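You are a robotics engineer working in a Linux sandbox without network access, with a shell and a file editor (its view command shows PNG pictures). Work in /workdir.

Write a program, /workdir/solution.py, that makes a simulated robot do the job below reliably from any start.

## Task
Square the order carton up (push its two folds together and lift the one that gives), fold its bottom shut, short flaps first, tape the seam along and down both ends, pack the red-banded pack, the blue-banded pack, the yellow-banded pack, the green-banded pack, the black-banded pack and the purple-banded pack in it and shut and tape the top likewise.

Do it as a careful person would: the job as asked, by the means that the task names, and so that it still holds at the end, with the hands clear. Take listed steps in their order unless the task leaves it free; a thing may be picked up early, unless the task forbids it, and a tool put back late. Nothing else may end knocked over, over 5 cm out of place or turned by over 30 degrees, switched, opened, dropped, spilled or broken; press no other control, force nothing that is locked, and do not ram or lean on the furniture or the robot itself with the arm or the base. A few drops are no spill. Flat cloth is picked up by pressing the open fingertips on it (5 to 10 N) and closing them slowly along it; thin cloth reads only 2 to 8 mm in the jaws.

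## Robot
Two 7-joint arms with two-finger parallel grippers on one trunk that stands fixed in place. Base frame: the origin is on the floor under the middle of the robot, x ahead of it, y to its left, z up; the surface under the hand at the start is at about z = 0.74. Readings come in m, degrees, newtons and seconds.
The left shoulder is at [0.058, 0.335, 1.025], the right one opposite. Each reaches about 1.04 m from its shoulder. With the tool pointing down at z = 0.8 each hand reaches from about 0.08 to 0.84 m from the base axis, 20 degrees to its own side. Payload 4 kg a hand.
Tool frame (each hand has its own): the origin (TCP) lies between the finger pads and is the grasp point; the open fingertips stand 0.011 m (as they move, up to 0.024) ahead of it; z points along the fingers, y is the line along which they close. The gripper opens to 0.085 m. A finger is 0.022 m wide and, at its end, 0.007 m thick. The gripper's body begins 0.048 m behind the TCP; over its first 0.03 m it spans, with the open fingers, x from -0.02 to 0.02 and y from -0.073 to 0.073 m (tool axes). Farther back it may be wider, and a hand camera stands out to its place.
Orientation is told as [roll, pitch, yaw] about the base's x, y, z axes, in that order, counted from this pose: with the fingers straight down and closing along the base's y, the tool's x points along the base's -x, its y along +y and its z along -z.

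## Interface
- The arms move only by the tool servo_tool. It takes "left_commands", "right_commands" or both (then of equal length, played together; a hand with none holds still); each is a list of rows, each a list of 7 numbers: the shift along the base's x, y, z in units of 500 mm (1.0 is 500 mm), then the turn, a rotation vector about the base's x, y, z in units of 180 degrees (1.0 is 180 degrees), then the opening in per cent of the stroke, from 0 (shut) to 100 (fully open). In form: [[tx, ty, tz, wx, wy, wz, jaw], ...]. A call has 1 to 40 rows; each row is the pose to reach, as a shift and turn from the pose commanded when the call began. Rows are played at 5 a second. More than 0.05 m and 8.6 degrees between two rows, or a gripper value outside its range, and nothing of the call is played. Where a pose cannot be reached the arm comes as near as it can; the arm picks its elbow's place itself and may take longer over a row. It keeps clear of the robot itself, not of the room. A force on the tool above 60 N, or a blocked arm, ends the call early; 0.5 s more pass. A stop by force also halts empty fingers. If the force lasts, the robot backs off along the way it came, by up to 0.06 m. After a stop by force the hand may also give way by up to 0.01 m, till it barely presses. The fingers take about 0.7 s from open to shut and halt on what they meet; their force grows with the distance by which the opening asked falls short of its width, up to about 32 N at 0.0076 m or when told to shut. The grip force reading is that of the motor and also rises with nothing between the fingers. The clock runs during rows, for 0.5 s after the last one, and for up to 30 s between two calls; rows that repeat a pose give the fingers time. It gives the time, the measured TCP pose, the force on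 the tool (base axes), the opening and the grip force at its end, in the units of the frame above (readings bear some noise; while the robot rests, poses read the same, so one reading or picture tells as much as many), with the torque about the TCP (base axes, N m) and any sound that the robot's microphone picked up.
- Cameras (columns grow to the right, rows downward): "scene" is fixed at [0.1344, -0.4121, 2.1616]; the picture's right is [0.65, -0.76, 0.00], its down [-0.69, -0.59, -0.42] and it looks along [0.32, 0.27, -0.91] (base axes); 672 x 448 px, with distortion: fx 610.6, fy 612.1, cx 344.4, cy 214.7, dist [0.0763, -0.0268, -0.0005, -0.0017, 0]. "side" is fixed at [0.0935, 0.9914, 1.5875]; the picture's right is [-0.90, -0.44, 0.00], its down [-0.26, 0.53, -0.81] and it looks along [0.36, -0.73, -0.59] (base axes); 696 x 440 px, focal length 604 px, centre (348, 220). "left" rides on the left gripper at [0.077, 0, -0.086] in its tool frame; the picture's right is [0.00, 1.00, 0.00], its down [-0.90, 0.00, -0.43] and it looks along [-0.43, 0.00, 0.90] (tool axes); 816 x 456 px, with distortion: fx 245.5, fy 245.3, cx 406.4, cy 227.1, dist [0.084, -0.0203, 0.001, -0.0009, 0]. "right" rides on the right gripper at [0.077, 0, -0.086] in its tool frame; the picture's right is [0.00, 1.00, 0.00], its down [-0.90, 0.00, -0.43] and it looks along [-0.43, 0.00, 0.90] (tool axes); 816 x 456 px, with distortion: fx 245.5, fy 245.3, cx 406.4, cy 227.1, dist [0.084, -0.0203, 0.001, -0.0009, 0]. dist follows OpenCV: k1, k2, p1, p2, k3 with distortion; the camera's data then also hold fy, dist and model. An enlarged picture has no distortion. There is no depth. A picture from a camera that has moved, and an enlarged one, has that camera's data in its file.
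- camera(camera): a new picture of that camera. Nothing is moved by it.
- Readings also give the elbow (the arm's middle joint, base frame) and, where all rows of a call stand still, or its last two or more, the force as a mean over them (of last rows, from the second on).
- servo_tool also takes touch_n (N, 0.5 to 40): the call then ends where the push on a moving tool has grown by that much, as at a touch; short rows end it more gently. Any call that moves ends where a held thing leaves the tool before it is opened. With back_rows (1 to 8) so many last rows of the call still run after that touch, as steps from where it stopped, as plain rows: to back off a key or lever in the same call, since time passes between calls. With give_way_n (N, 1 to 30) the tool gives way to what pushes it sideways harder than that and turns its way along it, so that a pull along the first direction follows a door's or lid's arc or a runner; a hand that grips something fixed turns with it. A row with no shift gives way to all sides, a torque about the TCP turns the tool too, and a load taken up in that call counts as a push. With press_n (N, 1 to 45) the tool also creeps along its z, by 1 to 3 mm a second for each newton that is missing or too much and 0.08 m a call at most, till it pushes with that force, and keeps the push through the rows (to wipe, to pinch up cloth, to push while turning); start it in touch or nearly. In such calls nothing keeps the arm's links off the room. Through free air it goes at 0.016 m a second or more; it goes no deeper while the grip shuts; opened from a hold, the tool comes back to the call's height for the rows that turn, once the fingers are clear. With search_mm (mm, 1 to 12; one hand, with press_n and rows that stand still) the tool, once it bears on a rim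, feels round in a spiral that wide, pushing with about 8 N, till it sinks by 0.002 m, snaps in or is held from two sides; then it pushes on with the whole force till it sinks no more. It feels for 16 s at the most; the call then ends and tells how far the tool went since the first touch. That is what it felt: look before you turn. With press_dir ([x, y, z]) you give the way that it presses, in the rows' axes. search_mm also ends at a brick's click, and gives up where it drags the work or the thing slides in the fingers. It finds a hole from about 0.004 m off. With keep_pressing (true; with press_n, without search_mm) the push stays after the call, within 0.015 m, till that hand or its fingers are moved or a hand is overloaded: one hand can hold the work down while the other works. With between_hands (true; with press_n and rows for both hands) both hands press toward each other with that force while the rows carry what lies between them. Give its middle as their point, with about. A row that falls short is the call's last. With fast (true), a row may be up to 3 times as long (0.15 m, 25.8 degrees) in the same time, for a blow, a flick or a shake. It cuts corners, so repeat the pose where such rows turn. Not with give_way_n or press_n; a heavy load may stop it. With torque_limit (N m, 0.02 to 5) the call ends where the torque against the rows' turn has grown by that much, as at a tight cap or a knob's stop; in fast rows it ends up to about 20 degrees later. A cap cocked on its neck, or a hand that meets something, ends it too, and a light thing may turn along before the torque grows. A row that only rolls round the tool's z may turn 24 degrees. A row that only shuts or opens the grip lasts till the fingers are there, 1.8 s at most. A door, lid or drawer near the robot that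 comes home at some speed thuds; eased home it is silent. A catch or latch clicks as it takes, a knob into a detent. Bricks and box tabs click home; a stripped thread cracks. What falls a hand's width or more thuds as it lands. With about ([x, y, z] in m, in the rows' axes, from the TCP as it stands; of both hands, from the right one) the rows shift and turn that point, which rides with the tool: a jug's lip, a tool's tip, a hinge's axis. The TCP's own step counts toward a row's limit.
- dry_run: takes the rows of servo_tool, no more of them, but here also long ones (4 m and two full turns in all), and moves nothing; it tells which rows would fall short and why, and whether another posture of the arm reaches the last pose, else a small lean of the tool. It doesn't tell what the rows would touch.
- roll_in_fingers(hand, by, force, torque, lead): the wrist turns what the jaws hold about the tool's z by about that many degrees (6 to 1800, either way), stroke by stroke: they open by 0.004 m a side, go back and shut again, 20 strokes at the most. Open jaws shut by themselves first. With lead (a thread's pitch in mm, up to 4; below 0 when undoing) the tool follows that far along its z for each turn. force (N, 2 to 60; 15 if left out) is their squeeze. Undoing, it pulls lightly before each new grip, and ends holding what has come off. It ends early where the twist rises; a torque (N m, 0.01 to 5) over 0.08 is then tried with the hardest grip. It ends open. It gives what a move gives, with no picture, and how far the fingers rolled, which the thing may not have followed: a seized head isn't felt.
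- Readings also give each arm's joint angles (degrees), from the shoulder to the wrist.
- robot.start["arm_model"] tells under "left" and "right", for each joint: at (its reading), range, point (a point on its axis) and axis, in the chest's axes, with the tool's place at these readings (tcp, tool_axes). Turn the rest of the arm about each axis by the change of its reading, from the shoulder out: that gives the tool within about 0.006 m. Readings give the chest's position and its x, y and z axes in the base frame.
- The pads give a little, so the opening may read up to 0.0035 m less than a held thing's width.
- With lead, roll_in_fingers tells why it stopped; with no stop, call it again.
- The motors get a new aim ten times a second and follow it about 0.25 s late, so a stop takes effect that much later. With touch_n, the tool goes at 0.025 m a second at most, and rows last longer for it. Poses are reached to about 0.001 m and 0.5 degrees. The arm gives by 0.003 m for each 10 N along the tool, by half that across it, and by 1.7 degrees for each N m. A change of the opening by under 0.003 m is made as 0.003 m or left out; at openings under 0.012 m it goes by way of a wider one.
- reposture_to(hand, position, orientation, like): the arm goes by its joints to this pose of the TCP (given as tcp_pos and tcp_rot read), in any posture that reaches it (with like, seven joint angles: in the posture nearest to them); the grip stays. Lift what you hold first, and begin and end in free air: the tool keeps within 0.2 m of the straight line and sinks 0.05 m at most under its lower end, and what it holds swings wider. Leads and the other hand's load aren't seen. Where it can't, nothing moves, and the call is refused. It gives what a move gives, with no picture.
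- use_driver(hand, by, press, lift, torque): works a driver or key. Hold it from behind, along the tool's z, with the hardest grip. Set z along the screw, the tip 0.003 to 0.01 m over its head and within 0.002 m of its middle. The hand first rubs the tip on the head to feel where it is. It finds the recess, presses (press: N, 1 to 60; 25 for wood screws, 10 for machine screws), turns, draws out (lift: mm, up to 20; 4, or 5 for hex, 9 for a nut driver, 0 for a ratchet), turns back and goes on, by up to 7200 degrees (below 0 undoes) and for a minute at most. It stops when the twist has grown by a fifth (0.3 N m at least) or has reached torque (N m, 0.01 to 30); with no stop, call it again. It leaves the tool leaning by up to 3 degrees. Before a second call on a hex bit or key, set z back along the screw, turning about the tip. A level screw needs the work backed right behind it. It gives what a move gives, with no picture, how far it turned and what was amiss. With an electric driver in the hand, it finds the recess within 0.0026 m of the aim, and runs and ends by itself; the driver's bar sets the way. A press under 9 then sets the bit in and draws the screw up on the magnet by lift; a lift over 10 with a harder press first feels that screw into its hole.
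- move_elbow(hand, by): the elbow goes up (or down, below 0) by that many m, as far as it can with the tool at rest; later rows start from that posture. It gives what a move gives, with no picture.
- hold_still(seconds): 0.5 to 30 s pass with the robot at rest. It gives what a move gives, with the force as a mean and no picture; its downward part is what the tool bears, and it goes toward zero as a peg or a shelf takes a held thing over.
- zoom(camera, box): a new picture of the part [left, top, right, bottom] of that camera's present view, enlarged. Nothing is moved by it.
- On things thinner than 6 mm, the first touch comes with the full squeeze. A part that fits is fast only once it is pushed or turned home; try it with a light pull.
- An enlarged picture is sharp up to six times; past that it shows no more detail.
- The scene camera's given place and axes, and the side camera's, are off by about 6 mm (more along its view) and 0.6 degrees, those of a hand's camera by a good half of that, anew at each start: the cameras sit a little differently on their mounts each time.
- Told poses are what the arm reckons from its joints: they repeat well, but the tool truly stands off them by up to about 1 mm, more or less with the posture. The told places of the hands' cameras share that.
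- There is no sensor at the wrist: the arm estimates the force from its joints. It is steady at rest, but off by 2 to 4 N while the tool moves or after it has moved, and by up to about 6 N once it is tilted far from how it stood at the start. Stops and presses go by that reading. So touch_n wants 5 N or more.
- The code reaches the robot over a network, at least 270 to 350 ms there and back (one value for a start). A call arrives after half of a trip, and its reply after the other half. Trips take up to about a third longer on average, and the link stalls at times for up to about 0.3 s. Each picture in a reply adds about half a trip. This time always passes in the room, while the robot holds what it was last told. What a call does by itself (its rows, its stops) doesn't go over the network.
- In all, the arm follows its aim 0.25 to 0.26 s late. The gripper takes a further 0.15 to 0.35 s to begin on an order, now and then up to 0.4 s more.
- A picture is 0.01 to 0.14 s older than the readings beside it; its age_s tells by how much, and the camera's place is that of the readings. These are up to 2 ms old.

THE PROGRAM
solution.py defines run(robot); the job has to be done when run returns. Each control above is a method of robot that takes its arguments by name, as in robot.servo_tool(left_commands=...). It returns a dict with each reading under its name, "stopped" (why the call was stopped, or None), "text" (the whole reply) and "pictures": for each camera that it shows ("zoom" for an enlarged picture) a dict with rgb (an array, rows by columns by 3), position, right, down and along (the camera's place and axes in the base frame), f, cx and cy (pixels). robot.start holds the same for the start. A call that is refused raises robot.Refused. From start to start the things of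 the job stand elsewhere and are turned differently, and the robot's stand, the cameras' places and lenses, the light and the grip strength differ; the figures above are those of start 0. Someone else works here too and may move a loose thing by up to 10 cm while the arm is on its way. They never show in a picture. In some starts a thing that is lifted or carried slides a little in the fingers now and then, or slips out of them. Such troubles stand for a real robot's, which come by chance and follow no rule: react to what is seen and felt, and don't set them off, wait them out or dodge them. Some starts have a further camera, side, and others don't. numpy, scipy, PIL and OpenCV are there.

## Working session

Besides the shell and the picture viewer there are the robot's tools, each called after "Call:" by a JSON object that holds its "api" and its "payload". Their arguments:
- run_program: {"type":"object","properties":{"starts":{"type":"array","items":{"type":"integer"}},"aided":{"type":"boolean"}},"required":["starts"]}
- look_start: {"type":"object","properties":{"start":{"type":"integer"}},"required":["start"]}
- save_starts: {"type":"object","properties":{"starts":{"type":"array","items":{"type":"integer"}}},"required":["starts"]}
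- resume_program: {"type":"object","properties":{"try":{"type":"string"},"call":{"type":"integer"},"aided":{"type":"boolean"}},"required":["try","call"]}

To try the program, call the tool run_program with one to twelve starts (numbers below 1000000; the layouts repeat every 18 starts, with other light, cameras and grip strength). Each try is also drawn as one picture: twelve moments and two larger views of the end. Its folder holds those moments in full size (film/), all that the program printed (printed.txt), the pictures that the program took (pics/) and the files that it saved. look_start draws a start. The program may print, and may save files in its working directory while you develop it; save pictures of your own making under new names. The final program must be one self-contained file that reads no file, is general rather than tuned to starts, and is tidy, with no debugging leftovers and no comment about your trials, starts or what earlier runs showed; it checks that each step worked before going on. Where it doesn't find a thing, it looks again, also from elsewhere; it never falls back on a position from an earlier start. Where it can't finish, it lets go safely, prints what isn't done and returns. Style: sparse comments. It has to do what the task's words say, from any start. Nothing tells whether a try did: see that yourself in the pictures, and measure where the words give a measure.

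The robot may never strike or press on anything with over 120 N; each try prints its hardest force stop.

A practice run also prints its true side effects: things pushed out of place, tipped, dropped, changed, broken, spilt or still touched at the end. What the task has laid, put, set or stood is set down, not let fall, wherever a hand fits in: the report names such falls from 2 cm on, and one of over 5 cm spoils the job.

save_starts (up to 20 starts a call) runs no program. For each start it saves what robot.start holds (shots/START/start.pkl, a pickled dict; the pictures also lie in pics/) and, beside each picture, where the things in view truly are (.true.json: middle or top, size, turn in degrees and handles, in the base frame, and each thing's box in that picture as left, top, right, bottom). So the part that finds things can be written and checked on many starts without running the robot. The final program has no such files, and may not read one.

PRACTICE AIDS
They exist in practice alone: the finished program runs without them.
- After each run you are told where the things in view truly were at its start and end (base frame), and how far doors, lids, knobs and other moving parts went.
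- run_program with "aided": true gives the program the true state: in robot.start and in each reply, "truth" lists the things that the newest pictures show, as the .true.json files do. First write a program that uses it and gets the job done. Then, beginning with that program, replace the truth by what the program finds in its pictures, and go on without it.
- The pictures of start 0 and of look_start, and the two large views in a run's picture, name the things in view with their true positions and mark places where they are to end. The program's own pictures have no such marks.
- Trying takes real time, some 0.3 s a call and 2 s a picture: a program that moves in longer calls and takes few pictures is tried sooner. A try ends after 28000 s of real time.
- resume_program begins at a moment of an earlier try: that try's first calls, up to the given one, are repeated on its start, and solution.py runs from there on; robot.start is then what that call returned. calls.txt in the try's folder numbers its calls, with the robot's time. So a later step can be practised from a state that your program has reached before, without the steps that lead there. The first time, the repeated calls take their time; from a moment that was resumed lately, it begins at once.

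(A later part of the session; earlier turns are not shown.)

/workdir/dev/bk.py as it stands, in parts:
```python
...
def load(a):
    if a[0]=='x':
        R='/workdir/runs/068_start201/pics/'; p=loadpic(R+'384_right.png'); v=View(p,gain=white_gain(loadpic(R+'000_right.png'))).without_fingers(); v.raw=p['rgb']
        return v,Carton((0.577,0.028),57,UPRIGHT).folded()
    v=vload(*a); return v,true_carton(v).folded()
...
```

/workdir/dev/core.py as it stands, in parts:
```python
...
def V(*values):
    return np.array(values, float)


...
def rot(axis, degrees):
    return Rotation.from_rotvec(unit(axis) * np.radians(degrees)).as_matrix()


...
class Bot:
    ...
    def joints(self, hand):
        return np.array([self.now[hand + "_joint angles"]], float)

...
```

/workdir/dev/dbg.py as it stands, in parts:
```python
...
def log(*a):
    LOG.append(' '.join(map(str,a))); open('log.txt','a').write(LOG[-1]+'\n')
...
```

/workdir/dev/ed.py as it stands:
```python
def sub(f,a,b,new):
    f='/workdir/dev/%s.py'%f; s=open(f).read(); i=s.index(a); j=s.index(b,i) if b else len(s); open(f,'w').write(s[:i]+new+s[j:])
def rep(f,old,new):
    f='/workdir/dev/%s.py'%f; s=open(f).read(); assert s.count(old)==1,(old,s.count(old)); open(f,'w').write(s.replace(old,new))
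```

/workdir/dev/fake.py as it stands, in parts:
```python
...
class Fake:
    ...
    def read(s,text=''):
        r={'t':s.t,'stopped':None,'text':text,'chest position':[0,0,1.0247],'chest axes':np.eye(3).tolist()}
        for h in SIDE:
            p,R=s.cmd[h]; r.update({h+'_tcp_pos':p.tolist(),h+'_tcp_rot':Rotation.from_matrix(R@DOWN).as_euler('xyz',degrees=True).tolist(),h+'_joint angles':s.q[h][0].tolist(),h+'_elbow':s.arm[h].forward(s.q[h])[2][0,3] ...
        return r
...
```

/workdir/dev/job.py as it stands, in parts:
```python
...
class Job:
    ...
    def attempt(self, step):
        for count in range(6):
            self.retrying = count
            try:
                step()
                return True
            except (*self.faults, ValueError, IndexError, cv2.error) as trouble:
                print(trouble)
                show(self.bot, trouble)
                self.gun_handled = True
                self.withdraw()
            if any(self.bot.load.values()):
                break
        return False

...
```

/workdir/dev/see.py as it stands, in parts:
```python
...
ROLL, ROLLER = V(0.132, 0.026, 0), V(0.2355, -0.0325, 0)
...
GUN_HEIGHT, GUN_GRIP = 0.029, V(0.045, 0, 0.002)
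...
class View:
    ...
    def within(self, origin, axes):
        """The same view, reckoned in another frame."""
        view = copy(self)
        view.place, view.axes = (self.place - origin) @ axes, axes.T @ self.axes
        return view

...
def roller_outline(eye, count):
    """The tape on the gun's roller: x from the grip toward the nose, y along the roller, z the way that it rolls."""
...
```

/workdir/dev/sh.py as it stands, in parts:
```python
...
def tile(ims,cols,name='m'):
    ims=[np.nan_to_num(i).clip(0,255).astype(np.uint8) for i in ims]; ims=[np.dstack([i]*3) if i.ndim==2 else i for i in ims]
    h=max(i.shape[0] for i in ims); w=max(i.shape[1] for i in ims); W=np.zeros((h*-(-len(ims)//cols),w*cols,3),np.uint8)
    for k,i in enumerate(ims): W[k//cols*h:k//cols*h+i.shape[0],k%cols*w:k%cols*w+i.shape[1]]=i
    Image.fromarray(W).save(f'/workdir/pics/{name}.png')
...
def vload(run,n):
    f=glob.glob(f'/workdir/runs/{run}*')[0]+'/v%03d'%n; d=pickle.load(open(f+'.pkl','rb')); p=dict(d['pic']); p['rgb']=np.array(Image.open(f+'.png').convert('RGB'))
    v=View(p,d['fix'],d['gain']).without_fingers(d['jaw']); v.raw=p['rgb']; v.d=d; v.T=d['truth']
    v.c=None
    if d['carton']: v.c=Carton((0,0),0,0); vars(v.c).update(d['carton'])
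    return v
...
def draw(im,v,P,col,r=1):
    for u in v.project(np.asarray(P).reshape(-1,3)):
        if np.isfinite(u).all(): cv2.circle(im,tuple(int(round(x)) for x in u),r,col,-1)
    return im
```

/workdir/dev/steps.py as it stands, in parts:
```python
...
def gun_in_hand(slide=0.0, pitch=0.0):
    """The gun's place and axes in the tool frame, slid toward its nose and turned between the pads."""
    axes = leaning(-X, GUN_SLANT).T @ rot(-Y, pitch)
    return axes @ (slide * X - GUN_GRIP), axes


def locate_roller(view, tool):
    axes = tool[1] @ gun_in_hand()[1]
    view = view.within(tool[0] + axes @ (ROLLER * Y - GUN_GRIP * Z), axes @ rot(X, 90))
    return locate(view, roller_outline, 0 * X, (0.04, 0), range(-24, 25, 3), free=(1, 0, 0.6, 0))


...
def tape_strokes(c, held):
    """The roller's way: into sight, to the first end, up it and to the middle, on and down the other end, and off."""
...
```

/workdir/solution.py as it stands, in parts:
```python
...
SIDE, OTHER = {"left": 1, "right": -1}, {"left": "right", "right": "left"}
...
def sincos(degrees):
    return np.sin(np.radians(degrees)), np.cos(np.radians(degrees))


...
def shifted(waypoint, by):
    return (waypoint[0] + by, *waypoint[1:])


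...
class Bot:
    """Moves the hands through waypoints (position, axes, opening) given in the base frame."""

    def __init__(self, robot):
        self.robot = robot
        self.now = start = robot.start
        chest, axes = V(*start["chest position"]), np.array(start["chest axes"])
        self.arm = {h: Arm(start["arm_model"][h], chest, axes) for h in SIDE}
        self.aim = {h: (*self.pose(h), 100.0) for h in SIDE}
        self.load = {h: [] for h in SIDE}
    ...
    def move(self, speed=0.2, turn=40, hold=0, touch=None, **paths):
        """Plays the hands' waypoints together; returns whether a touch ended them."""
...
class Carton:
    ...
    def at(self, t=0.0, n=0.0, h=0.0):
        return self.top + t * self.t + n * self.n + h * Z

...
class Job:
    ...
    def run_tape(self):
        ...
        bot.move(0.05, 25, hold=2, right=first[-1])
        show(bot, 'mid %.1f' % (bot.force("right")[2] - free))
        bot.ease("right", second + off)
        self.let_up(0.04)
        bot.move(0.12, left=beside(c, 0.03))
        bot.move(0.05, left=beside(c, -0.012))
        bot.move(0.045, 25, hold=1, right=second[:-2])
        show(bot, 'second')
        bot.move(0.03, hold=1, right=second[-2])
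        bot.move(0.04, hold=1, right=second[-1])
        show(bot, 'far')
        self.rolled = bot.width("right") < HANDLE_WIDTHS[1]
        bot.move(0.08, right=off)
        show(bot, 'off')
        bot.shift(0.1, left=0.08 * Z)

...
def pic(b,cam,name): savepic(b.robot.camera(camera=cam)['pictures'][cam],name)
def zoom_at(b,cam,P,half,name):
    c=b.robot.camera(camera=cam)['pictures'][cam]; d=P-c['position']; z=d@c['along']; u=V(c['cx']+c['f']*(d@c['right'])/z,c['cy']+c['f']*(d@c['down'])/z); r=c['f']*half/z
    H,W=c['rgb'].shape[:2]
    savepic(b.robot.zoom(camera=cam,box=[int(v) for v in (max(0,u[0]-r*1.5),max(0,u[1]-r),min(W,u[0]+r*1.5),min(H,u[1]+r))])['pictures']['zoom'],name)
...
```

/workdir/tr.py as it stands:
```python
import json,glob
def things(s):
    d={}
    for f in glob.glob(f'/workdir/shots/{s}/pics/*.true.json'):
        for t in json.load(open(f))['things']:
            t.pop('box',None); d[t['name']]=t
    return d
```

Call:
{"api": "run_program", "payload": {"starts": [116,124,231,225,219,227], "aided": true}}

```text
start 116: the program ran to its end; ended at 130 s after 38 calls; force stops 0; side effects: none; picture: runs/080_start116/film.png
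truly, at the start (base frame, m): order carton middle [0.567, 0.004, 0.742], turned -66.0 degrees; red-banded pack middle [0.455, 0.279, 0.765], turned 2.0 degrees; order carton inside top [0.51, -0.021, 0.833], turned -66.0 degrees; blue-banded pack middle [0.542, 0.276, 0.765], turned 0.0 degrees; yellow-banded pack middle [0.63, 0.32, 0.765], turned 1.0 degrees; green-banded pack middle [0.771, 0.156, 0.765], turned -16.0 degrees; black-banded pack middle [0.517, -0.532, 0.765], turned 109.0 degrees; purple-banded pack middle [0.745, -0.553, 0.765], turned 113.0 degrees; order carton back bottom flap middle [0.535, -0.207, 0.752], turned to 0.0 degrees (shut 90.0, open 0.0); red tape gun middle [0.61, -0.349, 0.769], turned -2.0 degrees; order carton left wall middle [0.559, 0.022, 0.749], turned to 2.0 degrees (shut 90.0, open 0.0); order carton left top flap middle [0.66, 0.066, 0.749], turned to 0.0 degrees (shut 90.0, open 0.0); order carton back wall middle [0.639, -0.161, 0.752], turned to 178.0 degrees (shut 90.0, open 0.0); order carton left bottom flap middle [0.458, -0.022, 0.749], turned to 0.0 degrees (shut 90.0, open 0.0); order carton front top flap middle [0.672, 0.049, 0.742], turned to 0.0 degrees (shut 90.0, open 0.0); order carton front bottom flap middle [0.463, -0.042, 0.742], turned to 0.0 degrees (shut 90.0, open 0.0)
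truly, at the end (base frame, m): order carton middle [0.586, 0.003, 0.742], turned -90.0 degrees; red-banded pack middle [0.455, 0.279, 0.765], turned 2.0 degrees; order carton inside top [0.524, 0.003, 0.833], turned -90.0 degrees; blue-banded pack middle [0.542, 0.276, 0.765], turned 0.0 degrees; yellow-banded pack middle [0.63, 0.32, 0.765], turned 1.0 degrees; green-banded pack middle [0.775, 0.155, 0.765], turned -11.0 degrees; black-banded pack middle [0.517, -0.532, 0.765], turned 109.0 degrees; purple-banded pack middle [0.745, -0.553, 0.765], turned 113.0 degrees; order carton back wall middle [0.586, 0.009, 0.925], turned to 88.1 degrees (shut 90.0, open 0.0); order carton back bottom flap middle [0.473, 0.009, 0.925], turned to 0.0 degrees (shut 90.0, open 0.0); order carton back top flap middle [0.7, 0.009, 0.925], turned to 0.0 degrees (shut 90.0, open 0.0); order carton left wall middle [0.586, 0.118, 0.834], turned to 91.9 degrees (shut 90.0, open 0.0); order carton right wall middle [0.586, -0.106, 0.834], turned to 91.9 degrees (shut 90.0, open 0.0); order carton left bottom flap middle [0.477, 0.118, 0.834], turned to -0.0 degrees (shut 90.0, open 0.0); order carton right bottom flap middle [0.476, -0.106, 0.834], turned to -0.0 degrees (shut 90.0, open 0.0); order carton left top flap middle [0.696, 0.118, 0.834], turned to -0.0 degrees (shut 90.0, open 0.0)
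truly, parts that move: order carton back bottom flap turns from 90 (shut) to 0 (open) degrees: 0 at the start, 0 to 0 on the way, 0 at the end; order carton left wall turns from 90 (shut) to 0 (open) degrees: 2 at the start, 2 to 135 on the way, 91.9 at the end; order carton left top flap turns from 90 (shut) to 0 (open) degrees: 0 at the start, 0 to 0 on the way, -0 at the end; order carton back wall turns from 90 (shut) to 0 (open) degrees: 178 at the start, 45 to 178 on the way, 88.1 at the end; order carton left bottom flap turns from 90 (shut) to 0 (open) degrees: 0 at the start, 0 to 0 on the way, -0 at the end; order carton front top flap turns from 90 (shut) to 0 (open) degrees: 0 at the start, 0 to 0.1 on the way, 0.1 at the end; order carton front bottom flap turns from 90 (shut) to 0 (open) degrees: 0 at the start, 0 to 0 on the way, 0 at the end; order carton back top flap turns from 90 (shut) to 0 (open) degrees: 0 at the start, 0 to 0 on the way, 0 at the end
1@20 troubles 0

start 124: the program ran to its end; ended at 130 s after 38 calls; force stops 0; side effects: none; picture: runs/080_start124/film.png
truly, at the start (base frame, m): order carton middle [0.57, 0.048, 0.742], turned -93.0 degrees; red-banded pack middle [0.394, 0.338, 0.765], turned -2.0 degrees; order carton inside top [0.508, 0.051, 0.833], turned -93.0 degrees; blue-banded pack middle [0.488, 0.274, 0.765], turned 1.0 degrees; yellow-banded pack middle [0.574, 0.302, 0.765], turned -4.0 degrees; green-banded pack middle [0.757, 0.29, 0.765], turned -26.0 degrees; black-banded pack middle [0.472, -0.446, 0.765], turned 101.0 degrees; purple-banded pack middle [0.733, -0.492, 0.765], turned 85.0 degrees; order carton back bottom flap middle [0.448, -0.126, 0.752], turned to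 0.0 degrees (shut 90.0, open 0.0); order carton back wall middle [0.562, -0.132, 0.752], turned to 178.0 degrees (shut 90.0, open 0.0); order carton left bottom flap middle [0.461, 0.073, 0.749], turned to 0.0 degrees (shut 90.0, open 0.0); order carton front bottom flap middle [0.456, 0.053, 0.742], turned to 0.0 degrees (shut 90.0, open 0.0); red tape gun middle [0.58, -0.316, 0.769], turned 1.0 degrees; order carton left wall middle [0.571, 0.068, 0.749], turned to 2.0 degrees (shut 90.0, open 0.0); order carton back top flap middle [0.675, -0.137, 0.752], turned to 0.0 degrees (shut 90.0, open 0.0)
truly, at the end (base frame, m): order carton middle [0.586, 0.004, 0.742], turned -90.0 degrees; red-banded pack middle [0.394, 0.338, 0.765], turned -2.0 degrees; order carton inside top [0.524, 0.004, 0.833], turned -90.0 degrees; blue-banded pack middle [0.488, 0.274, 0.765], turned 1.0 degrees; yellow-banded pack middle [0.574, 0.302, 0.765], turned -4.0 degrees; green-banded pack middle [0.757, 0.29, 0.765], turned -26.0 degrees; black-banded pack middle [0.472, -0.446, 0.765], turned 101.0 degrees; purple-banded pack middle [0.733, -0.492, 0.765], turned 85.0 degrees; order carton back wall middle [0.586, 0.01, 0.925], turned to 88.1 degrees (shut 90.0, open 0.0); order carton back bottom flap middle [0.472, 0.01, 0.925], turned to 0.0 degrees (shut 90.0, open 0.0); order carton back top flap middle [0.7, 0.01, 0.925], turned to 0.0 degrees (shut 90.0, open 0.0); order carton left wall middle [0.586, 0.119, 0.834], turned to 91.9 degrees (shut 90.0, open 0.0); order carton right wall middle [0.586, -0.105, 0.834], turned to 91.9 degrees (shut 90.0, open 0.0); order carton left bottom flap middle [0.476, 0.119, 0.834], turned to -0.0 degrees (shut 90.0, open 0.0);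 order carton right bottom flap middle [0.476, -0.105, 0.834], turned to -0.0 degrees (shut 90.0, open 0.0); order carton left top flap middle [0.696, 0.119, 0.834], turned to -0.0 degrees (shut 90.0, open 0.0)
truly, parts that move: order carton back bottom flap turns from 90 (shut) to 0 (open) degrees: 0 at the start, 0 to 0 on the way, 0 at the end; order carton back wall turns from 90 (shut) to 0 (open) degrees: 178 at the start, 45 to 178 on the way, 88.1 at the end; order carton left bottom flap turns from 90 (shut) to 0 (open) degrees: 0 at the start, 0 to 0 on the way, -0 at the end; order carton front bottom flap turns from 90 (shut) to 0 (open) degrees: 0 at the start, 0 to 0.1 on the way, 0.1 at the end; order carton left wall turns from 90 (shut) to 0 (open) degrees: 2 at the start, 2 to 135 on the way, 91.9 at the end; order carton back top flap turns from 90 (shut) to 0 (open) degrees: 0 at the start, 0 to 0 on the way, 0 at the end; order carton left top flap turns from 90 (shut) to 0 (open) degrees: 0 at the start, 0 to 0 on the way, -0 at the end; order carton front top flap turns from 90 (shut) to 0 (open) degrees: 0 at the start, 0 to 0 on the way, 0 at the end
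1@20 troubles 0

start 231: the program ran to its end; ended at 132 s after 38 calls; force stops 0; side effects: none; picture: runs/080_start231/film.png
truly, at the start (base frame, m): order carton middle [0.643, -0.007, 0.742], turned -91.0 degrees; red-banded pack middle [0.507, 0.261, 0.765], turned 1.0 degrees; order carton inside top [0.581, -0.006, 0.833], turned -91.0 degrees; blue-banded pack middle [0.589, 0.294, 0.765], turned -2.0 degrees; yellow-banded pack middle [0.677, 0.276, 0.765], turned 0.0 degrees; green-banded pack middle [0.783, 0.235, 0.765], turned 15.0 degrees; black-banded pack middle [0.545, -0.532, 0.765], turned 93.0 degrees; purple-banded pack middle [0.822, -0.548, 0.765], turned 84.0 degrees; order carton back bottom flap middle [0.526, -0.185, 0.752], turned to 0.0 degrees (shut 90.0, open 0.0); order carton back wall middle [0.64, -0.187, 0.752], turned to 178.0 degrees (shut 90.0, open 0.0); order carton front bottom flap middle [0.529, -0.005, 0.742], turned to 0.0 degrees (shut 90.0, open 0.0); order carton left bottom flap middle [0.533, 0.015, 0.749], turned to 0.0 degrees (shut 90.0, open 0.0); order carton left wall middle [0.643, 0.013, 0.749], turned to 2.0 degrees (shut 90.0, open 0.0); order carton back top flap middle [0.754, -0.189, 0.752], turned to 0.0 degrees (shut 90.0, open 0.0); red tape gun middle [0.705, -0.372, 0.769], turned -1.0 degrees; order carton front top flap middle [0.757, -0.01, 0.742], turned to 0.0 degrees (shut 90.0, open 0.0)
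truly, at the end (base frame, m): order carton middle [0.586, 0.004, 0.742], turned -91.0 degrees; red-banded pack middle [0.507, 0.261, 0.765], turned 1.0 degrees; order carton inside top [0.524, 0.005, 0.833], turned -91.0 degrees; blue-banded pack middle [0.589, 0.294, 0.765], turned -2.0 degrees; yellow-banded pack middle [0.677, 0.276, 0.765], turned 0.0 degrees; green-banded pack middle [0.783, 0.235, 0.765], turned 15.0 degrees; black-banded pack middle [0.545, -0.532, 0.765], turned 93.0 degrees; purple-banded pack middle [0.822, -0.548, 0.765], turned 84.0 degrees; order carton back wall middle [0.586, 0.01, 0.925], turned to 88.1 degrees (shut 90.0, open 0.0); order carton back bottom flap middle [0.472, 0.012, 0.925], turned to 0.0 degrees (shut 90.0, open 0.0); order carton back top flap middle [0.7, 0.009, 0.925], turned to 0.0 degrees (shut 90.0, open 0.0); order carton left wall middle [0.587, 0.119, 0.834], turned to 91.9 degrees (shut 90.0, open 0.0); order carton right wall middle [0.585, -0.105, 0.834], turned to 91.9 degrees (shut 90.0, open 0.0); order carton left bottom flap middle [0.477, 0.12, 0.834], turned to -0.0 degrees (shut 90.0, open 0.0); order carton right bottom flap middle [0.475, -0.103, 0.834], turned to -0.0 degrees (shut 90.0, open 0.0); order carton left top flap middle [0.697, 0.118, 0.834], turned to -0.0 degrees (shut 90.0, open 0.0)
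truly, parts that move: order carton back bottom flap turns from 90 (shut) to 0 (open) degrees: 0 at the start, 0 to 0 on the way, 0 at the end; order carton back wall turns from 90 (shut) to 0 (open) degrees: 178 at the start, 45 to 178 on the way, 88.1 at the end; order carton front bottom flap turns from 90 (shut) to 0 (open) degrees: 0 at the start, 0 to 0 on the way, 0 at the end; order carton left bottom flap turns from 90 (shut) to 0 (open) degrees: 0 at the start, 0 to 0 on the way, -0 at the end; order carton left wall turns from 90 (shut) to 0 (open) degrees: 2 at the start, 2 to 135 on the way, 91.9 at the end; order carton back top flap turns from 90 (shut) to 0 (open) degrees: 0 at the start, 0 to 0 on the way, 0 at the end; order carton front top flap turns from 90 (shut) to 0 (open) degrees: 0 at the start, 0 to 0 on the way, 0 at the end; order carton right bottom flap turns from 90 (shut) to 0 (open) degrees: -0 at the start, -0 to -0 on the way, -0 at the end
1@20 troubles 0

start 225: the program ran to its end; ended at 124 s after 37 calls; force stops 0; side effects: none; picture: runs/080_start225/film.png
truly, at the start (base frame, m): order carton middle [0.617, 0.087, 0.742], turned -88.0 degrees; red-banded pack middle [0.439, 0.275, 0.765], turned -1.0 degrees; order carton inside top [0.555, 0.085, 0.833], turned -88.0 degrees; blue-banded pack middle [0.525, 0.319, 0.765], turned 0.0 degrees; yellow-banded pack middle [0.612, 0.327, 0.765], turned -1.0 degrees; green-banded pack middle [0.818, 0.292, 0.765], turned -24.0 degrees; black-banded pack middle [0.499, -0.484, 0.765], turned 103.0 degrees; purple-banded pack middle [0.85, -0.455, 0.765], turned 110.0 degrees; order carton back bottom flap middle [0.508, -0.096, 0.752], turned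 to 0.0 degrees (shut 90.0, open 0.0); order carton left bottom flap middle [0.506, 0.104, 0.749], turned to 0.0 degrees (shut 90.0, open 0.0); white hose plug middle [0.555, 0.612, 0.748], turned -180.0 degrees; green hose plug middle [0.475, 0.617, 0.748], turned -180.0 degrees; order carton left wall middle [0.616, 0.107, 0.749], turned to 2.0 degrees (shut 90.0, open 0.0); order carton front bottom flap middle [0.503, 0.083, 0.742], turned to 0.0 degrees (shut 90.0, open 0.0); order carton back wall middle [0.622, -0.093, 0.752], turned to 178.0 degrees (shut 90.0, open 0.0); red hose plug middle [0.515, 0.672, 0.748], turned -180.0 degrees
truly, at the end (base frame, m): order carton middle [0.588, 0.002, 0.742], turned -90.0 degrees; red-banded pack middle [0.439, 0.275, 0.765], turned -1.0 degrees; order carton inside top [0.525, 0.002, 0.833], turned -90.0 degrees; blue-banded pack middle [0.525, 0.319, 0.765], turned 0.0 degrees; yellow-banded pack middle [0.612, 0.327, 0.765], turned -1.0 degrees; green-banded pack middle [0.818, 0.292, 0.765], turned -24.0 degrees; black-banded pack middle [0.499, -0.484, 0.765], turned 103.0 degrees; purple-banded pack middle [0.85, -0.455, 0.765], turned 110.0 degrees; order carton back wall middle [0.588, 0.009, 0.925], turned to 88.1 degrees (shut 90.0, open 0.0); order carton back bottom flap middle [0.474, 0.009, 0.925], turned to 0.0 degrees (shut 90.0, open 0.0); order carton back top flap middle [0.701, 0.009, 0.925], turned to 0.0 degrees (shut 90.0, open 0.0); order carton left wall middle [0.588, 0.117, 0.834], turned to 91.9 degrees (shut 90.0, open 0.0); order carton right wall middle [0.588, -0.106, 0.834], turned to 91.9 degrees (shut 90.0, open 0.0); order carton left bottom flap middle [0.478, 0.117, 0.834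], turned to -0.0 degrees (shut 90.0, open 0.0); order carton right bottom flap middle [0.478, -0.106, 0.834], turned to -0.0 degrees (shut 90.0, open 0.0); order carton left top flap middle [0.697, 0.117, 0.834], turned to -0.0 degrees (shut 90.0, open 0.0)
truly, parts that move: order carton back bottom flap turns from 90 (shut) to 0 (open) degrees: 0 at the start, 0 to 0 on the way, 0 at the end; order carton left bottom flap turns from 90 (shut) to 0 (open) degrees: 0 at the start, 0 to 0 on the way, -0 at the end; order carton left wall turns from 90 (shut) to 0 (open) degrees: 2 at the start, 2 to 135 on the way, 91.9 at the end; order carton front bottom flap turns from 90 (shut) to 0 (open) degrees: 0 at the start, 0 to 0 on the way, 0 at the end; order carton back wall turns from 90 (shut) to 0 (open) degrees: 178 at the start, 45 to 178 on the way, 88.1 at the end; order carton left top flap turns from 90 (shut) to 0 (open) degrees: 0 at the start, 0 to 0 on the way, -0 at the end; order carton front top flap turns from 90 (shut) to 0 (open) degrees: 0 at the start, 0 to 0.1 on the way, 0.1 at the end; order carton back top flap turns from 90 (shut) to 0 (open) degrees: 0 at the start, 0 to 0 on the way, 0 at the end
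1@19 troubles 0

start 219: the program ran to its end; ended at 128 s after 37 calls; force stops 0; side effects: none; picture: runs/080_start219/film.png
truly, at the start (base frame, m): order carton middle [0.66, 0.044, 0.742], turned -112.0 degrees; red-banded pack middle [0.507, 0.276, 0.765], turned 0.0 degrees; order carton inside top [0.603, 0.067, 0.833], turned -112.0 degrees; blue-banded pack middle [0.596, 0.293, 0.765], turned -1.0 degrees; yellow-banded pack middle [0.677, 0.276, 0.765], turned 0.0 degrees; green-banded pack middle [0.765, 0.276, 0.765], turned -6.0 degrees; black-banded pack middle [0.576, -0.552, 0.765], turned 87.0 degrees; purple-banded pack middle [0.851, -0.538, 0.765], turned 72.0 degrees; order carton back wall middle [0.592, -0.123, 0.752], turned to 178.0 degrees (shut 90.0, open 0.0); order carton back bottom flap middle [0.486, -0.079, 0.752], turned to 0.0 degrees (shut 90.0, open 0.0); order carton back top flap middle [0.697, -0.166, 0.752], turned to 0.0 degrees (shut 90.0, open 0.0); red tape gun middle [0.634, -0.358, 0.769], turned -9.0 degrees; order carton front bottom flap middle [0.555, 0.087, 0.742], turned to 0.0 degrees (shut 90.0, open 0.0); order carton left bottom flap middle [0.566, 0.104, 0.749], turned to 0.0 degrees (shut 90.0, open 0.0); order carton left wall middle [0.668, 0.062, 0.749], turned to 2.0 degrees (shut 90.0, open 0.0); order carton front top flap middle [0.765, 0.0, 0.742], turned to 0.0 degrees (shut 90.0, open 0.0)
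truly, at the end (base frame, m): order carton middle [0.586, 0.002, 0.742], turned -90.0 degrees; red-banded pack middle [0.507, 0.276, 0.765], turned 0.0 degrees; order carton inside top [0.524, 0.002, 0.833], turned -90.0 degrees; blue-banded pack middle [0.596, 0.293, 0.765], turned -1.0 degrees; yellow-banded pack middle [0.677, 0.28, 0.765], turned 0.0 degrees; green-banded pack middle [0.765, 0.276, 0.765], turned -6.0 degrees; black-banded pack middle [0.576, -0.552, 0.765], turned 87.0 degrees; purple-banded pack middle [0.851, -0.538, 0.765], turned 72.0 degrees; order carton back wall middle [0.586, 0.008, 0.925], turned to 88.2 degrees (shut 90.0, open 0.0); order carton back bottom flap middle [0.472, 0.008, 0.925], turned to 0.0 degrees (shut 90.0, open 0.0); order carton back top flap middle [0.7, 0.008, 0.925], turned to 0.0 degrees (shut 90.0, open 0.0); order carton left wall middle [0.586, 0.117, 0.834], turned to 91.8 degrees (shut 90.0, open 0.0); order carton right wall middle [0.586, -0.107, 0.834], turned to 91.8 degrees (shut 90.0, open 0.0); order carton left bottom flap middle [0.476, 0.117, 0.834], turned to -0.0 degrees (shut 90.0, open 0.0); order carton right bottom flap middle [0.476, -0.107, 0.834], turned to -0.0 degrees (shut 90.0, open 0.0); order carton left top flap middle [0.696, 0.117, 0.834], turned to -0.0 degrees (shut 90.0, open 0.0)
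truly, parts that move: order carton back wall turns from 90 (shut) to 0 (open) degrees: 178 at the start, 45 to 178 on the way, 88.2 at the end; order carton back bottom flap turns from 90 (shut) to 0 (open) degrees: 0 at the start, 0 to 0 on the way, 0 at the end; order carton back top flap turns from 90 (shut) to 0 (open) degrees: 0 at the start, 0 to 0 on the way, 0 at the end; order carton front bottom flap turns from 90 (shut) to 0 (open) degrees: 0 at the start, 0 to 0.3 on the way, 0.2 at the end; order carton left bottom flap turns from 90 (shut) to 0 (open) degrees: 0 at the start, 0 to 0 on the way, -0 at the end; order carton left wall turns from 90 (shut) to 0 (open) degrees: 2 at the start, 2 to 135 on the way, 91.8 at the end; order carton front top flap turns from 90 (shut) to 0 (open) degrees: 0 at the start, 0 to 0 on the way, 0 at the end; order carton right wall turns from 90 (shut) to 0 (open) degrees: 2 at the start, 2 to 135 on the way, 91.8 at the end
1@19 troubles 0

start 227: the program ran to its end; ended at 129 s after 38 calls; force stops 0; side effects: none; picture: runs/080_start227/film.png
truly, at the start (base frame, m): order carton middle [0.594, 0.034, 0.742], turned -79.0 degrees; red-banded pack middle [0.499, 0.304, 0.765], turned 5.0 degrees; order carton inside top [0.533, 0.023, 0.833], turned -79.0 degrees; blue-banded pack middle [0.592, 0.276, 0.765], turned 0.0 degrees; yellow-banded pack middle [0.677, 0.276, 0.765], turned 0.0 degrees; green-banded pack middle [0.769, 0.236, 0.765], turned -4.0 degrees; black-banded pack middle [0.578, -0.506, 0.765], turned 116.0 degrees; purple-banded pack middle [0.814, -0.524, 0.765], turned 80.0 degrees; order carton back bottom flap middle [0.515, -0.164, 0.752], turned to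 0.0 degrees (shut 90.0, open 0.0); order carton back wall middle [0.627, -0.143, 0.752], turned to 178.0 degrees (shut 90.0, open 0.0); red tape gun middle [0.63, -0.341, 0.769], turned 4.0 degrees; order carton front bottom flap middle [0.482, 0.013, 0.742], turned to 0.0 degrees (shut 90.0, open 0.0); order carton left bottom flap middle [0.482, 0.034, 0.749], turned to 0.0 degrees (shut 90.0, open 0.0); order carton back top flap middle [0.738, -0.122, 0.752], turned to 0.0 degrees (shut 90.0, open 0.0); order carton left wall middle [0.59, 0.054, 0.749], turned to 2.0 degrees (shut 90.0, open 0.0); order carton front top flap middle [0.706, 0.055, 0.742], turned to 0.0 degrees (shut 90.0, open 0.0)
truly, at the end (base frame, m): order carton middle [0.587, 0.002, 0.742], turned -90.0 degrees; red-banded pack middle [0.499, 0.304, 0.765], turned 5.0 degrees; order carton inside top [0.525, 0.003, 0.833], turned -90.0 degrees; blue-banded pack middle [0.592, 0.276, 0.765], turned 0.0 degrees; yellow-banded pack middle [0.677, 0.276, 0.765], turned 0.0 degrees; green-banded pack middle [0.769, 0.236, 0.765], turned -4.0 degrees; black-banded pack middle [0.578, -0.506, 0.765], turned 116.0 degrees; purple-banded pack middle [0.814, -0.524, 0.765], turned 80.0 degrees; order carton back wall middle [0.587, 0.008, 0.925], turned to 88.1 degrees (shut 90.0, open 0.0); order carton back bottom flap middle [0.474, 0.009, 0.925], turned to 0.0 degrees (shut 90.0, open 0.0); order carton back top flap middle [0.701, 0.007, 0.925], turned to 0.0 degrees (shut 90.0, open 0.0); order carton left wall middle [0.588, 0.117, 0.834], turned to 91.9 degrees (shut 90.0, open 0.0); order carton right wall middle [0.587, -0.107, 0.834], turned to 91.9 degrees (shut 90.0, open 0.0);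 order carton left bottom flap middle [0.478, 0.118, 0.834], turned to -0.0 degrees (shut 90.0, open 0.0); order carton right bottom flap middle [0.477, -0.106, 0.834], turned to -0.0 degrees (shut 90.0, open 0.0); order carton left top flap middle [0.698, 0.116, 0.834], turned to -0.0 degrees (shut 90.0, open 0.0)
truly, parts that move: order carton back bottom flap turns from 90 (shut) to 0 (open) degrees: 0 at the start, 0 to 0 on the way, 0 at the end; order carton back wall turns from 90 (shut) to 0 (open) degrees: 178 at the start, 45 to 178 on the way, 88.1 at the end; order carton front bottom flap turns from 90 (shut) to 0 (open) degrees: 0 at the start, 0 to 0.1 on the way, 0.1 at the end; order carton left bottom flap turns from 90 (shut) to 0 (open) degrees: 0 at the start, 0 to 0 on the way, -0 at the end; order carton back top flap turns from 90 (shut) to 0 (open) degrees: 0 at the start, 0 to 0 on the way, 0 at the end; order carton left wall turns from 90 (shut) to 0 (open) degrees: 2 at the start, 2 to 135 on the way, 91.9 at the end; order carton front top flap turns from 90 (shut) to 0 (open) degrees: 0 at the start, 0 to 0.1 on the way, 0.1 at the end; order carton left top flap turns from 90 (shut) to 0 (open) degrees: 0 at the start, 0 to 0 on the way, -0 at the end
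1@20 troubles 0
```

```bash
cd /workdir && for r in runs/080_*; do echo $r; grep -E "^sq|press|TROUBLE|moved.*(red tape|ban)|locate" $r/log.txt | sed -n '2,$p' | cut -c1-130; done
```

```text
runs/080_start116
sq #26 | l [544 106 835] F[0.  0.4 2.1] w68 | r [ 694 -228  829] F[ 2.  -0.5  0.5] w85
    moved #27 red tape [0.609, -0.366, 0.769] -12.0 0
sq #27 | l [530 134 759] F[1.  1.6 0.2] w68 | r [ 717 -279  768] F[0.7 0.3 0.9] w47
sq #28 | l [537 119 758] F[-7.8 15.8  5.7] w69 | r [ 710 -264  819] F[  5.7 -10.7   1.8] w47
press 10.6 #35
   see #38 locate [0.585 0.008] 0/0.0 (94) err [-0.6  2.3] 0.4
runs/080_start124
sq #26 | l [555 152 835] F[0.6 1.6 2. ] w68 | r [ 533 -213  829] F[ 1.7 -0.5 -0.1] w85
    moved #27 red tape [0.584, -0.34, 0.77] 5.0 2
sq #27 | l [557 184 759] F[ 0.2 -0.6  1.4] w68 | r [ 530 -268  771] F[ 1.3 -0.2  3.3] w47
sq #28 | l [558 168 758] F[ 0.3 17.1  2. ] w68 | r [ 532 -250  817] F[  1.  -14.5   1.4] w48
press 13.3 #35
   see #38 locate [0.584 0.01 ] 1/0.0 (95) err [-2.3  2.9] 0.6
runs/080_start219
sq #25 | l [698 139 835] F[-0.1 -0.8  1. ] w68 | r [ 558 -198  829] F[ 0.6  0.4 -0.6] w85
sq #26 | l [710 169 760] F[-0.4 -0.7  2.9] w68 | r [ 536 -250  768] F[ 0.6  0.  -0.1] w47
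sq #27 | l [705 156 760] F[ 3.6 12.8  2.7] w68 | r [ 545 -231  816] F[ -4.8 -10.5  -0.8] w47
press 14.7 #34
   see #37 locate [0.585 0.007] 1/0.0 (96) err [-1.3  2.5] 0.7
runs/080_start225
sq #25 | l [639 190 835] F[ 1.2 -1.1  1.5] w68 | r [ 648 -175  829] F[ 0.5 -1.2  0.6] w85
    moved #26 red tape [0.614, -0.299, 0.769] -12.0 0
sq #26 | l [638 222 759] F[ 2.3 -0.8  2.6] w68 | r [ 650 -231  769] F[0.  0.2 1.2] w47
sq #27 | l [640 206 758] F[-1.9 15.   3.8] w68 | r [ 651 -213  817] F[  1.3 -14.2   2.3] w47
press 12.1 #34
   see #37 locate [0.588 0.009] 0/0.0 (94) err [-0.2  3.1] 0.2
runs/080_start227
sq #26 | l [575 137 835] F[ 1.4 -0.4  1.4] w68 | r [ 642 -223  829] F[ 0.4 -0.5  0.3] w85
    moved #27 red tape [0.629, -0.355, 0.769] 2.0 0
sq #27 | l [569 168 759] F[ 0.5 -1.2  1.7] w68 | r [ 652 -278  769] F[-0.6  0.8 -0.2] w47
sq #28 | l [573 153 758] F[-1.8 16.2  5.6] w69 | r [ 650 -261  818] F[  2.4 -12.5   0.5] w47
press 10.1 #35
   see #38 locate [0.586 0.008] -1/0.0 (95) err [-0.9  3.5] -0.6
runs/080_start231
sq #26 | l [635  94 835] F[-1.2  0.9 -0.2] w68 | r [ 625 -270  829] F[-1.4 -1.2 -1.3] w85
sq #27 | l [636 126 758] F[-0.1 -1.   0.9] w68 | r [ 623 -327  768] F[ 0.  -0.2 -0.4] w47
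sq #28 | l [638 110 758] F[ 0.8 13.7  2.1] w68 | r [ 624 -309  818] F[ -0.3 -14.9  -0.7] w47
press 12.1 #35
   see #38 locate [0.587 0.008] 0/0.0 (96) err [1.1 1.3] 1.0
```

```bash
cd /workdir; cat > /tmp/a.py <<'EOF'
exec(open('/workdir/dev/sh.py').read())
v=vload('076_start216',323); g=v.T['red tape gun']; print(g); print((V(*g['centre'])-g['handles'][0])@rot(Z,g['yaw']))
import re
for r in sorted(glob.glob('runs/076_*')):
    L=open(r+'/log.txt').read(); o=[]
    for n,s,p in re.findall(r'see #(\d+) roller \[ ?(\S+).*?\] (-?\d+)',L)[-2:]:
        v=vload(r[5:],int(n)); g=v.T['red tape gun']; d=V(*g['centre'])-g['handles'][0]; c=v.c
        o.append((s,p,round(np.degrees(np.arctan2(-d@c.t,-d[2])),1)))
    print(r[-3:],o)
EOF
python3 /tmp/a.py; tail -25 dev/dbg.py | cut -c1-200
```

```text
{'name': 'red tape gun', 'centre': [0.602, -0.374, 0.769], 'size': [0.307, 0.125, 0.058], 'yaw': 0.0, 'tilt': 0, 'foot_top_z': [0.74, 0.798], 'handles': [[0.508, -0.391, 0.769]]}
[0.094 0.017 0.   ]
214 [('0.01', '-0', np.float64(24.8)), ('0.011', '-0', np.float64(24.9))]
215 [('0.013', '-0', np.float64(25.2)), ('0.013', '0', np.float64(25.5))]
216 [('0.007', '-3', np.float64(25.0)), ('0.01', '-7', np.float64(25.9))]
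217 [('0.011', '-1', np.float64(24.9)), ('0.009', '-1', np.float64(25.1))]
219 [('0.003', '0', np.float64(25.1)), ('0.004', '0', np.float64(25.2))]
220 [('0.011', '-0', np.float64(25.6)), ('0.01', '-1', np.float64(25.4))]
221 [('0.02', '-4', np.float64(25.5)), ('0.019', '-4', np.float64(25.1))]
223 [('0.011', '-2', np.float64(25.6)), ('0.008', '-2', np.float64(25.0))]
224 [('0.007', '-2', np.float64(25.6)), ('0.012', '-6', np.float64(24.8))]
225 [('0.007', '0', np.float64(25.2)), ('0.007', '0', np.float64(25.5))]
228 [('0.013', '-0', np.float64(25.2)), ('0.012', '-2', np.float64(25.3))]
230 [('0.008', '-1', np.float64(25.3)), ('0.011', '-2', np.float64(24.9))]
    for k,v in d.items():
        if k=='carton' and v: c=Carton((0,0),0,0); vars(c).update(v); v=c
        elif k=='leaflet': v=Leaflet(*v)
        elif k=='seen': v={a:Fit(*x) for a,x in v.items()}
        elif isinstance(v,tuple) and len(v)==4: v=Fit(*v)
        setattr(j,k,v)
    j.bot.things=[t for t in (j.leaflet,j.carton) if t]
    if 9<i<15: j.find_carton()
    return i
def exp(j,first):
    marks=[]
    try:
        for i,(name,step) in list(enumerate(j.steps()))[first:STOP]:
            if i: dump(j,i)
            marks.append('%d@%d'%(i,j.bot.robot.n)); log('== %d %s #%d t%.0f'%(i,name,j.bot.robot.n,j.bot.now['t']))
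            if not j.attempt(step): log('GAVE UP'); _print('GAVE UP',name); return
            if i==0: log('   wall %.3f'%j.bot.wall,'spot',j.spot[:2],'scores',*[int(100*f.score) for f in (j.leaflet,*j.seen.values())])
        dump(j,i+1); log('END')
    finally: _print(marks[-1],'troubles',sum(l.startswith('TROUBLE') for l in LOG))
_print=print
def run(robot):
    global W,J,print
    print=lambda *a:None
    Job.view=view; J=j=setup(robot); W=j.bot.robot; W.bot=j.bot
    exp(j,restore(j) if STATE else 0)
```

```bash
cd /workdir; cat > dev/br.py <<'EOF'
exec(open('/workdir/dev/sh.py').read())
import re
def cases(pat='runs/076_*'):
    for r in sorted(glob.glob(pat)):
        L=open(r+'/log.txt').read(); J=json.load(open(r+'/joints.json'))
        for n in re.findall(r'see #(\d+) roller',L):
            v=vload(r[5:],int(n)); c=v.c; tool=tape_strokes(c,gun_in_hand())[0][-1][:2]; g=v.T['red tape gun']
            d=V(*g['centre'])-g['handles'][0]; pitch=np.degrees(np.arctan2(-d@c.t,-d[2]))-25.25
            axes=tool[1]@gun_in_hand()[1]; h=(V(*g['handles'][0])-tool[0])@axes
            yield r[-3:],n,v,tool,h+GUN_GRIP,pitch
if __name__=='__main__':
    ims=[]
    for r,n,v,tool,h,pitch in cases():
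        if (r,n) in (('216','345'),('221','110'),('224','106')) or r=='219' and int(n)<200:
            f=locate_roller(v,tool); print(r,n,h,pitch,f)
            im=v.raw.copy(); axes=tool[1]@gun_in_hand()[1]; w=v.within(tool[0] + axes @ (ROLLER * Y - GUN_GRIP * Z), axes @ rot(X, 90))
            for (p,y),col in (((f.place,f.yaw),(255,0,0)),((h[0]*X,0),(0,255,0))):
                for _,P,_ in roller_outline(((w.place-p)@rot(Z,y))[None],8): draw(im,w,p+P@rot(Z,y).T,col)
            ims.append(im[:330,200:700])
    tile(ims,2)
EOF
python3 dev/br.py
```

```text
216 345 [ 0.006 -0.     0.002] 0.6394645736861051 Fit(place=array([0.01, 0.  , 0.  ]), yaw=np.float64(-6.390000000000001), skew=np.float64(0.0), score=np.float64(0.9187160581350327))
219 107 [ 0.003  0.001 -0.001] -0.10936191163689202 Fit(place=array([0.004, 0.   , 0.   ]), yaw=np.float64(0.2340000000000002), skew=np.float64(0.0), score=np.float64(0.9084297865629196))
221 110 [0.007 0.001 0.003] -0.21499904149716897 Fit(place=array([0.023, 0.   , 0.   ]), yaw=np.float64(-4.1160000000000005), skew=np.float64(0.0), score=np.float64(0.7787037640810013))
224 106 [ 0.006 -0.001  0.005] 1.3265211602013949 Fit(place=array([-0.,  0.,  0.]), yaw=np.float64(-18.072), skew=np.float64(0.0), score=np.float64(0.8175664842128754))
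```

View /workdir/pics/m.png

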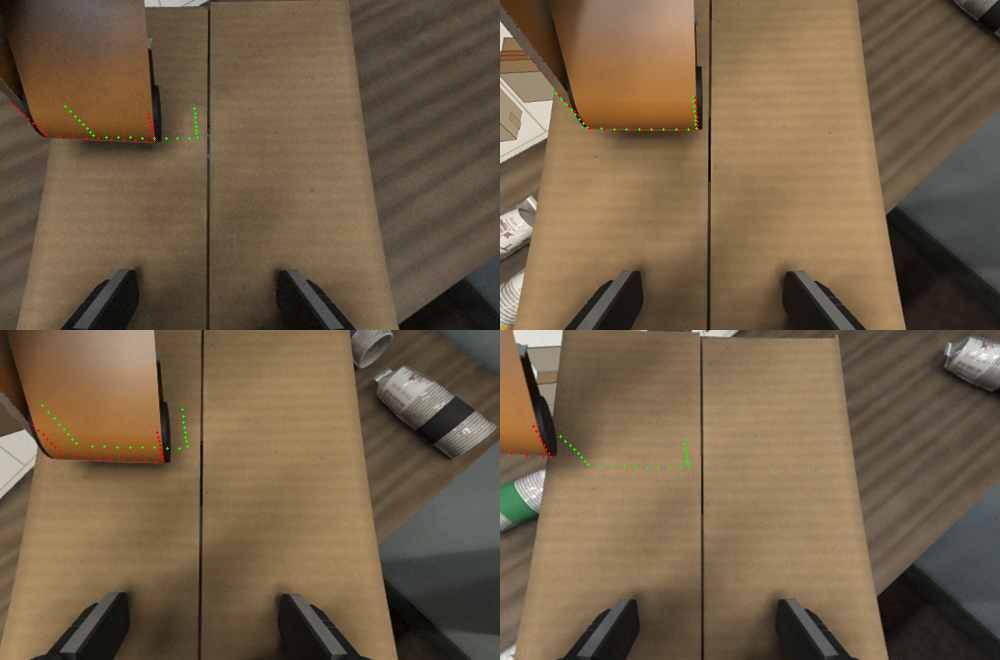

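```bash
cd /workdir; cat > dev/x.py <<'EOF'
_show=show
def show(b,tag,hands=SIDE,view=None):
    _show(b,tag,hands,view)
    if isinstance(tag,str) and tag.split()[0] in ('stick','mid','second','wall','far'):
        pic(b,'scene','s'); T=b.robot.truth; g=T['red tape gun']; c=J.carton
        m=(V(*T['order carton']['centre'])+T['order carton back wall']['centre'])/2; m[2]=c.top[2]
        h=V(*g['handles'][0]); d=V(*g['centre'])-h; a=np.degrees(np.arctan2(-d@c.t,-d[2]))-10.25; s,co=sincos(a-7.86)
        log('     ROLLER along %.0f height %.0f lean %.1f carton dt %.0f dn %.0f tilt %s'%(1000*((h-m)@c.t-0.2377*s),1000*(h[2]-m[2]-0.2377*co),a,1000*(m-c.top)@c.t,1000*(m-c.top)@c.n,g['tilt']),T['order carton']['tilt'])
        if tag in ('second','far'):
            with suppress(Exception): zoom_at(b,'side',c.at(0.11),0.1,'z%03d'%b.robot.n)
EOF
cat > /tmp/e.py <<'EOF'
exec(open('/workdir/dev/ed.py').read())
rep('job','''        bot.move(0.03, hold=1, right=second[-2])
''','''        bot.move(0.03, hold=1, right=second[-2])
        show(bot, 'wall')
''')
EOF
python3 /tmp/e.py; ./mk2 -; sed -i 's/for count in range(6)/for count in range(3)/' solution.py
cat > /tmp/a.py <<'EOF'
exec(open('/workdir/dev/sh.py').read())
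ims=[]
for d in ('077_start240','077_start221'):
  for f in sorted(glob.glob(f'runs/{d}/pics/*_left.png')):
    j=json.load(open(f[:-4]+'.json')); p,a=V(*j['position']),V(*j['along'])
    if 0.25<p[0]<0.47 and 0.05<p[1]<0.36 and 0.98<p[2]<1.26 and a[0]>0.3 and abs(a[1])<0.5 and int(f.split('/')[-1][:3])>80:
        im=np.array(Image.open(f).convert('RGB'))[90:300,328:488]; im=(255*(im/255)**0.7).astype(np.uint8); cv2.putText(im,d[-3:]+' '+f.split('/')[-1][:3],(2,12),0,0.45,(255,255,0),1); ims.append(im)
tile(ims,6)
EOF
python3 /tmp/a.py
```

```text
(no output)
```

View /workdir/pics/m.png

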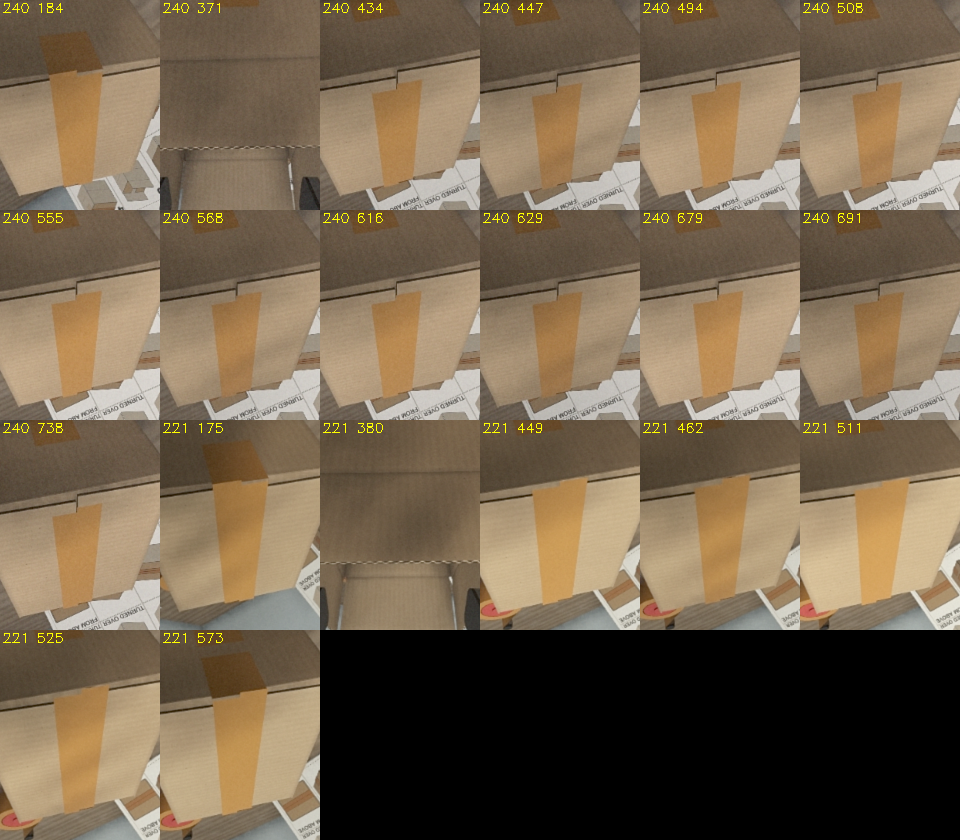

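```bash
cd /workdir && python3 - <<'EOF'
s=open('solution.py').read()
s=s.replace("right=second[-2])","right=shifted(second[-2], -0.007*self.retrying*c.t))").replace("right=second[-1])","right=shifted(second[-1], -0.007*self.retrying*c.t))")
open('solution.py','w').write(s)
EOF
grep -n "0.007\*self" solution.py | wc -l
```

```text
2
```

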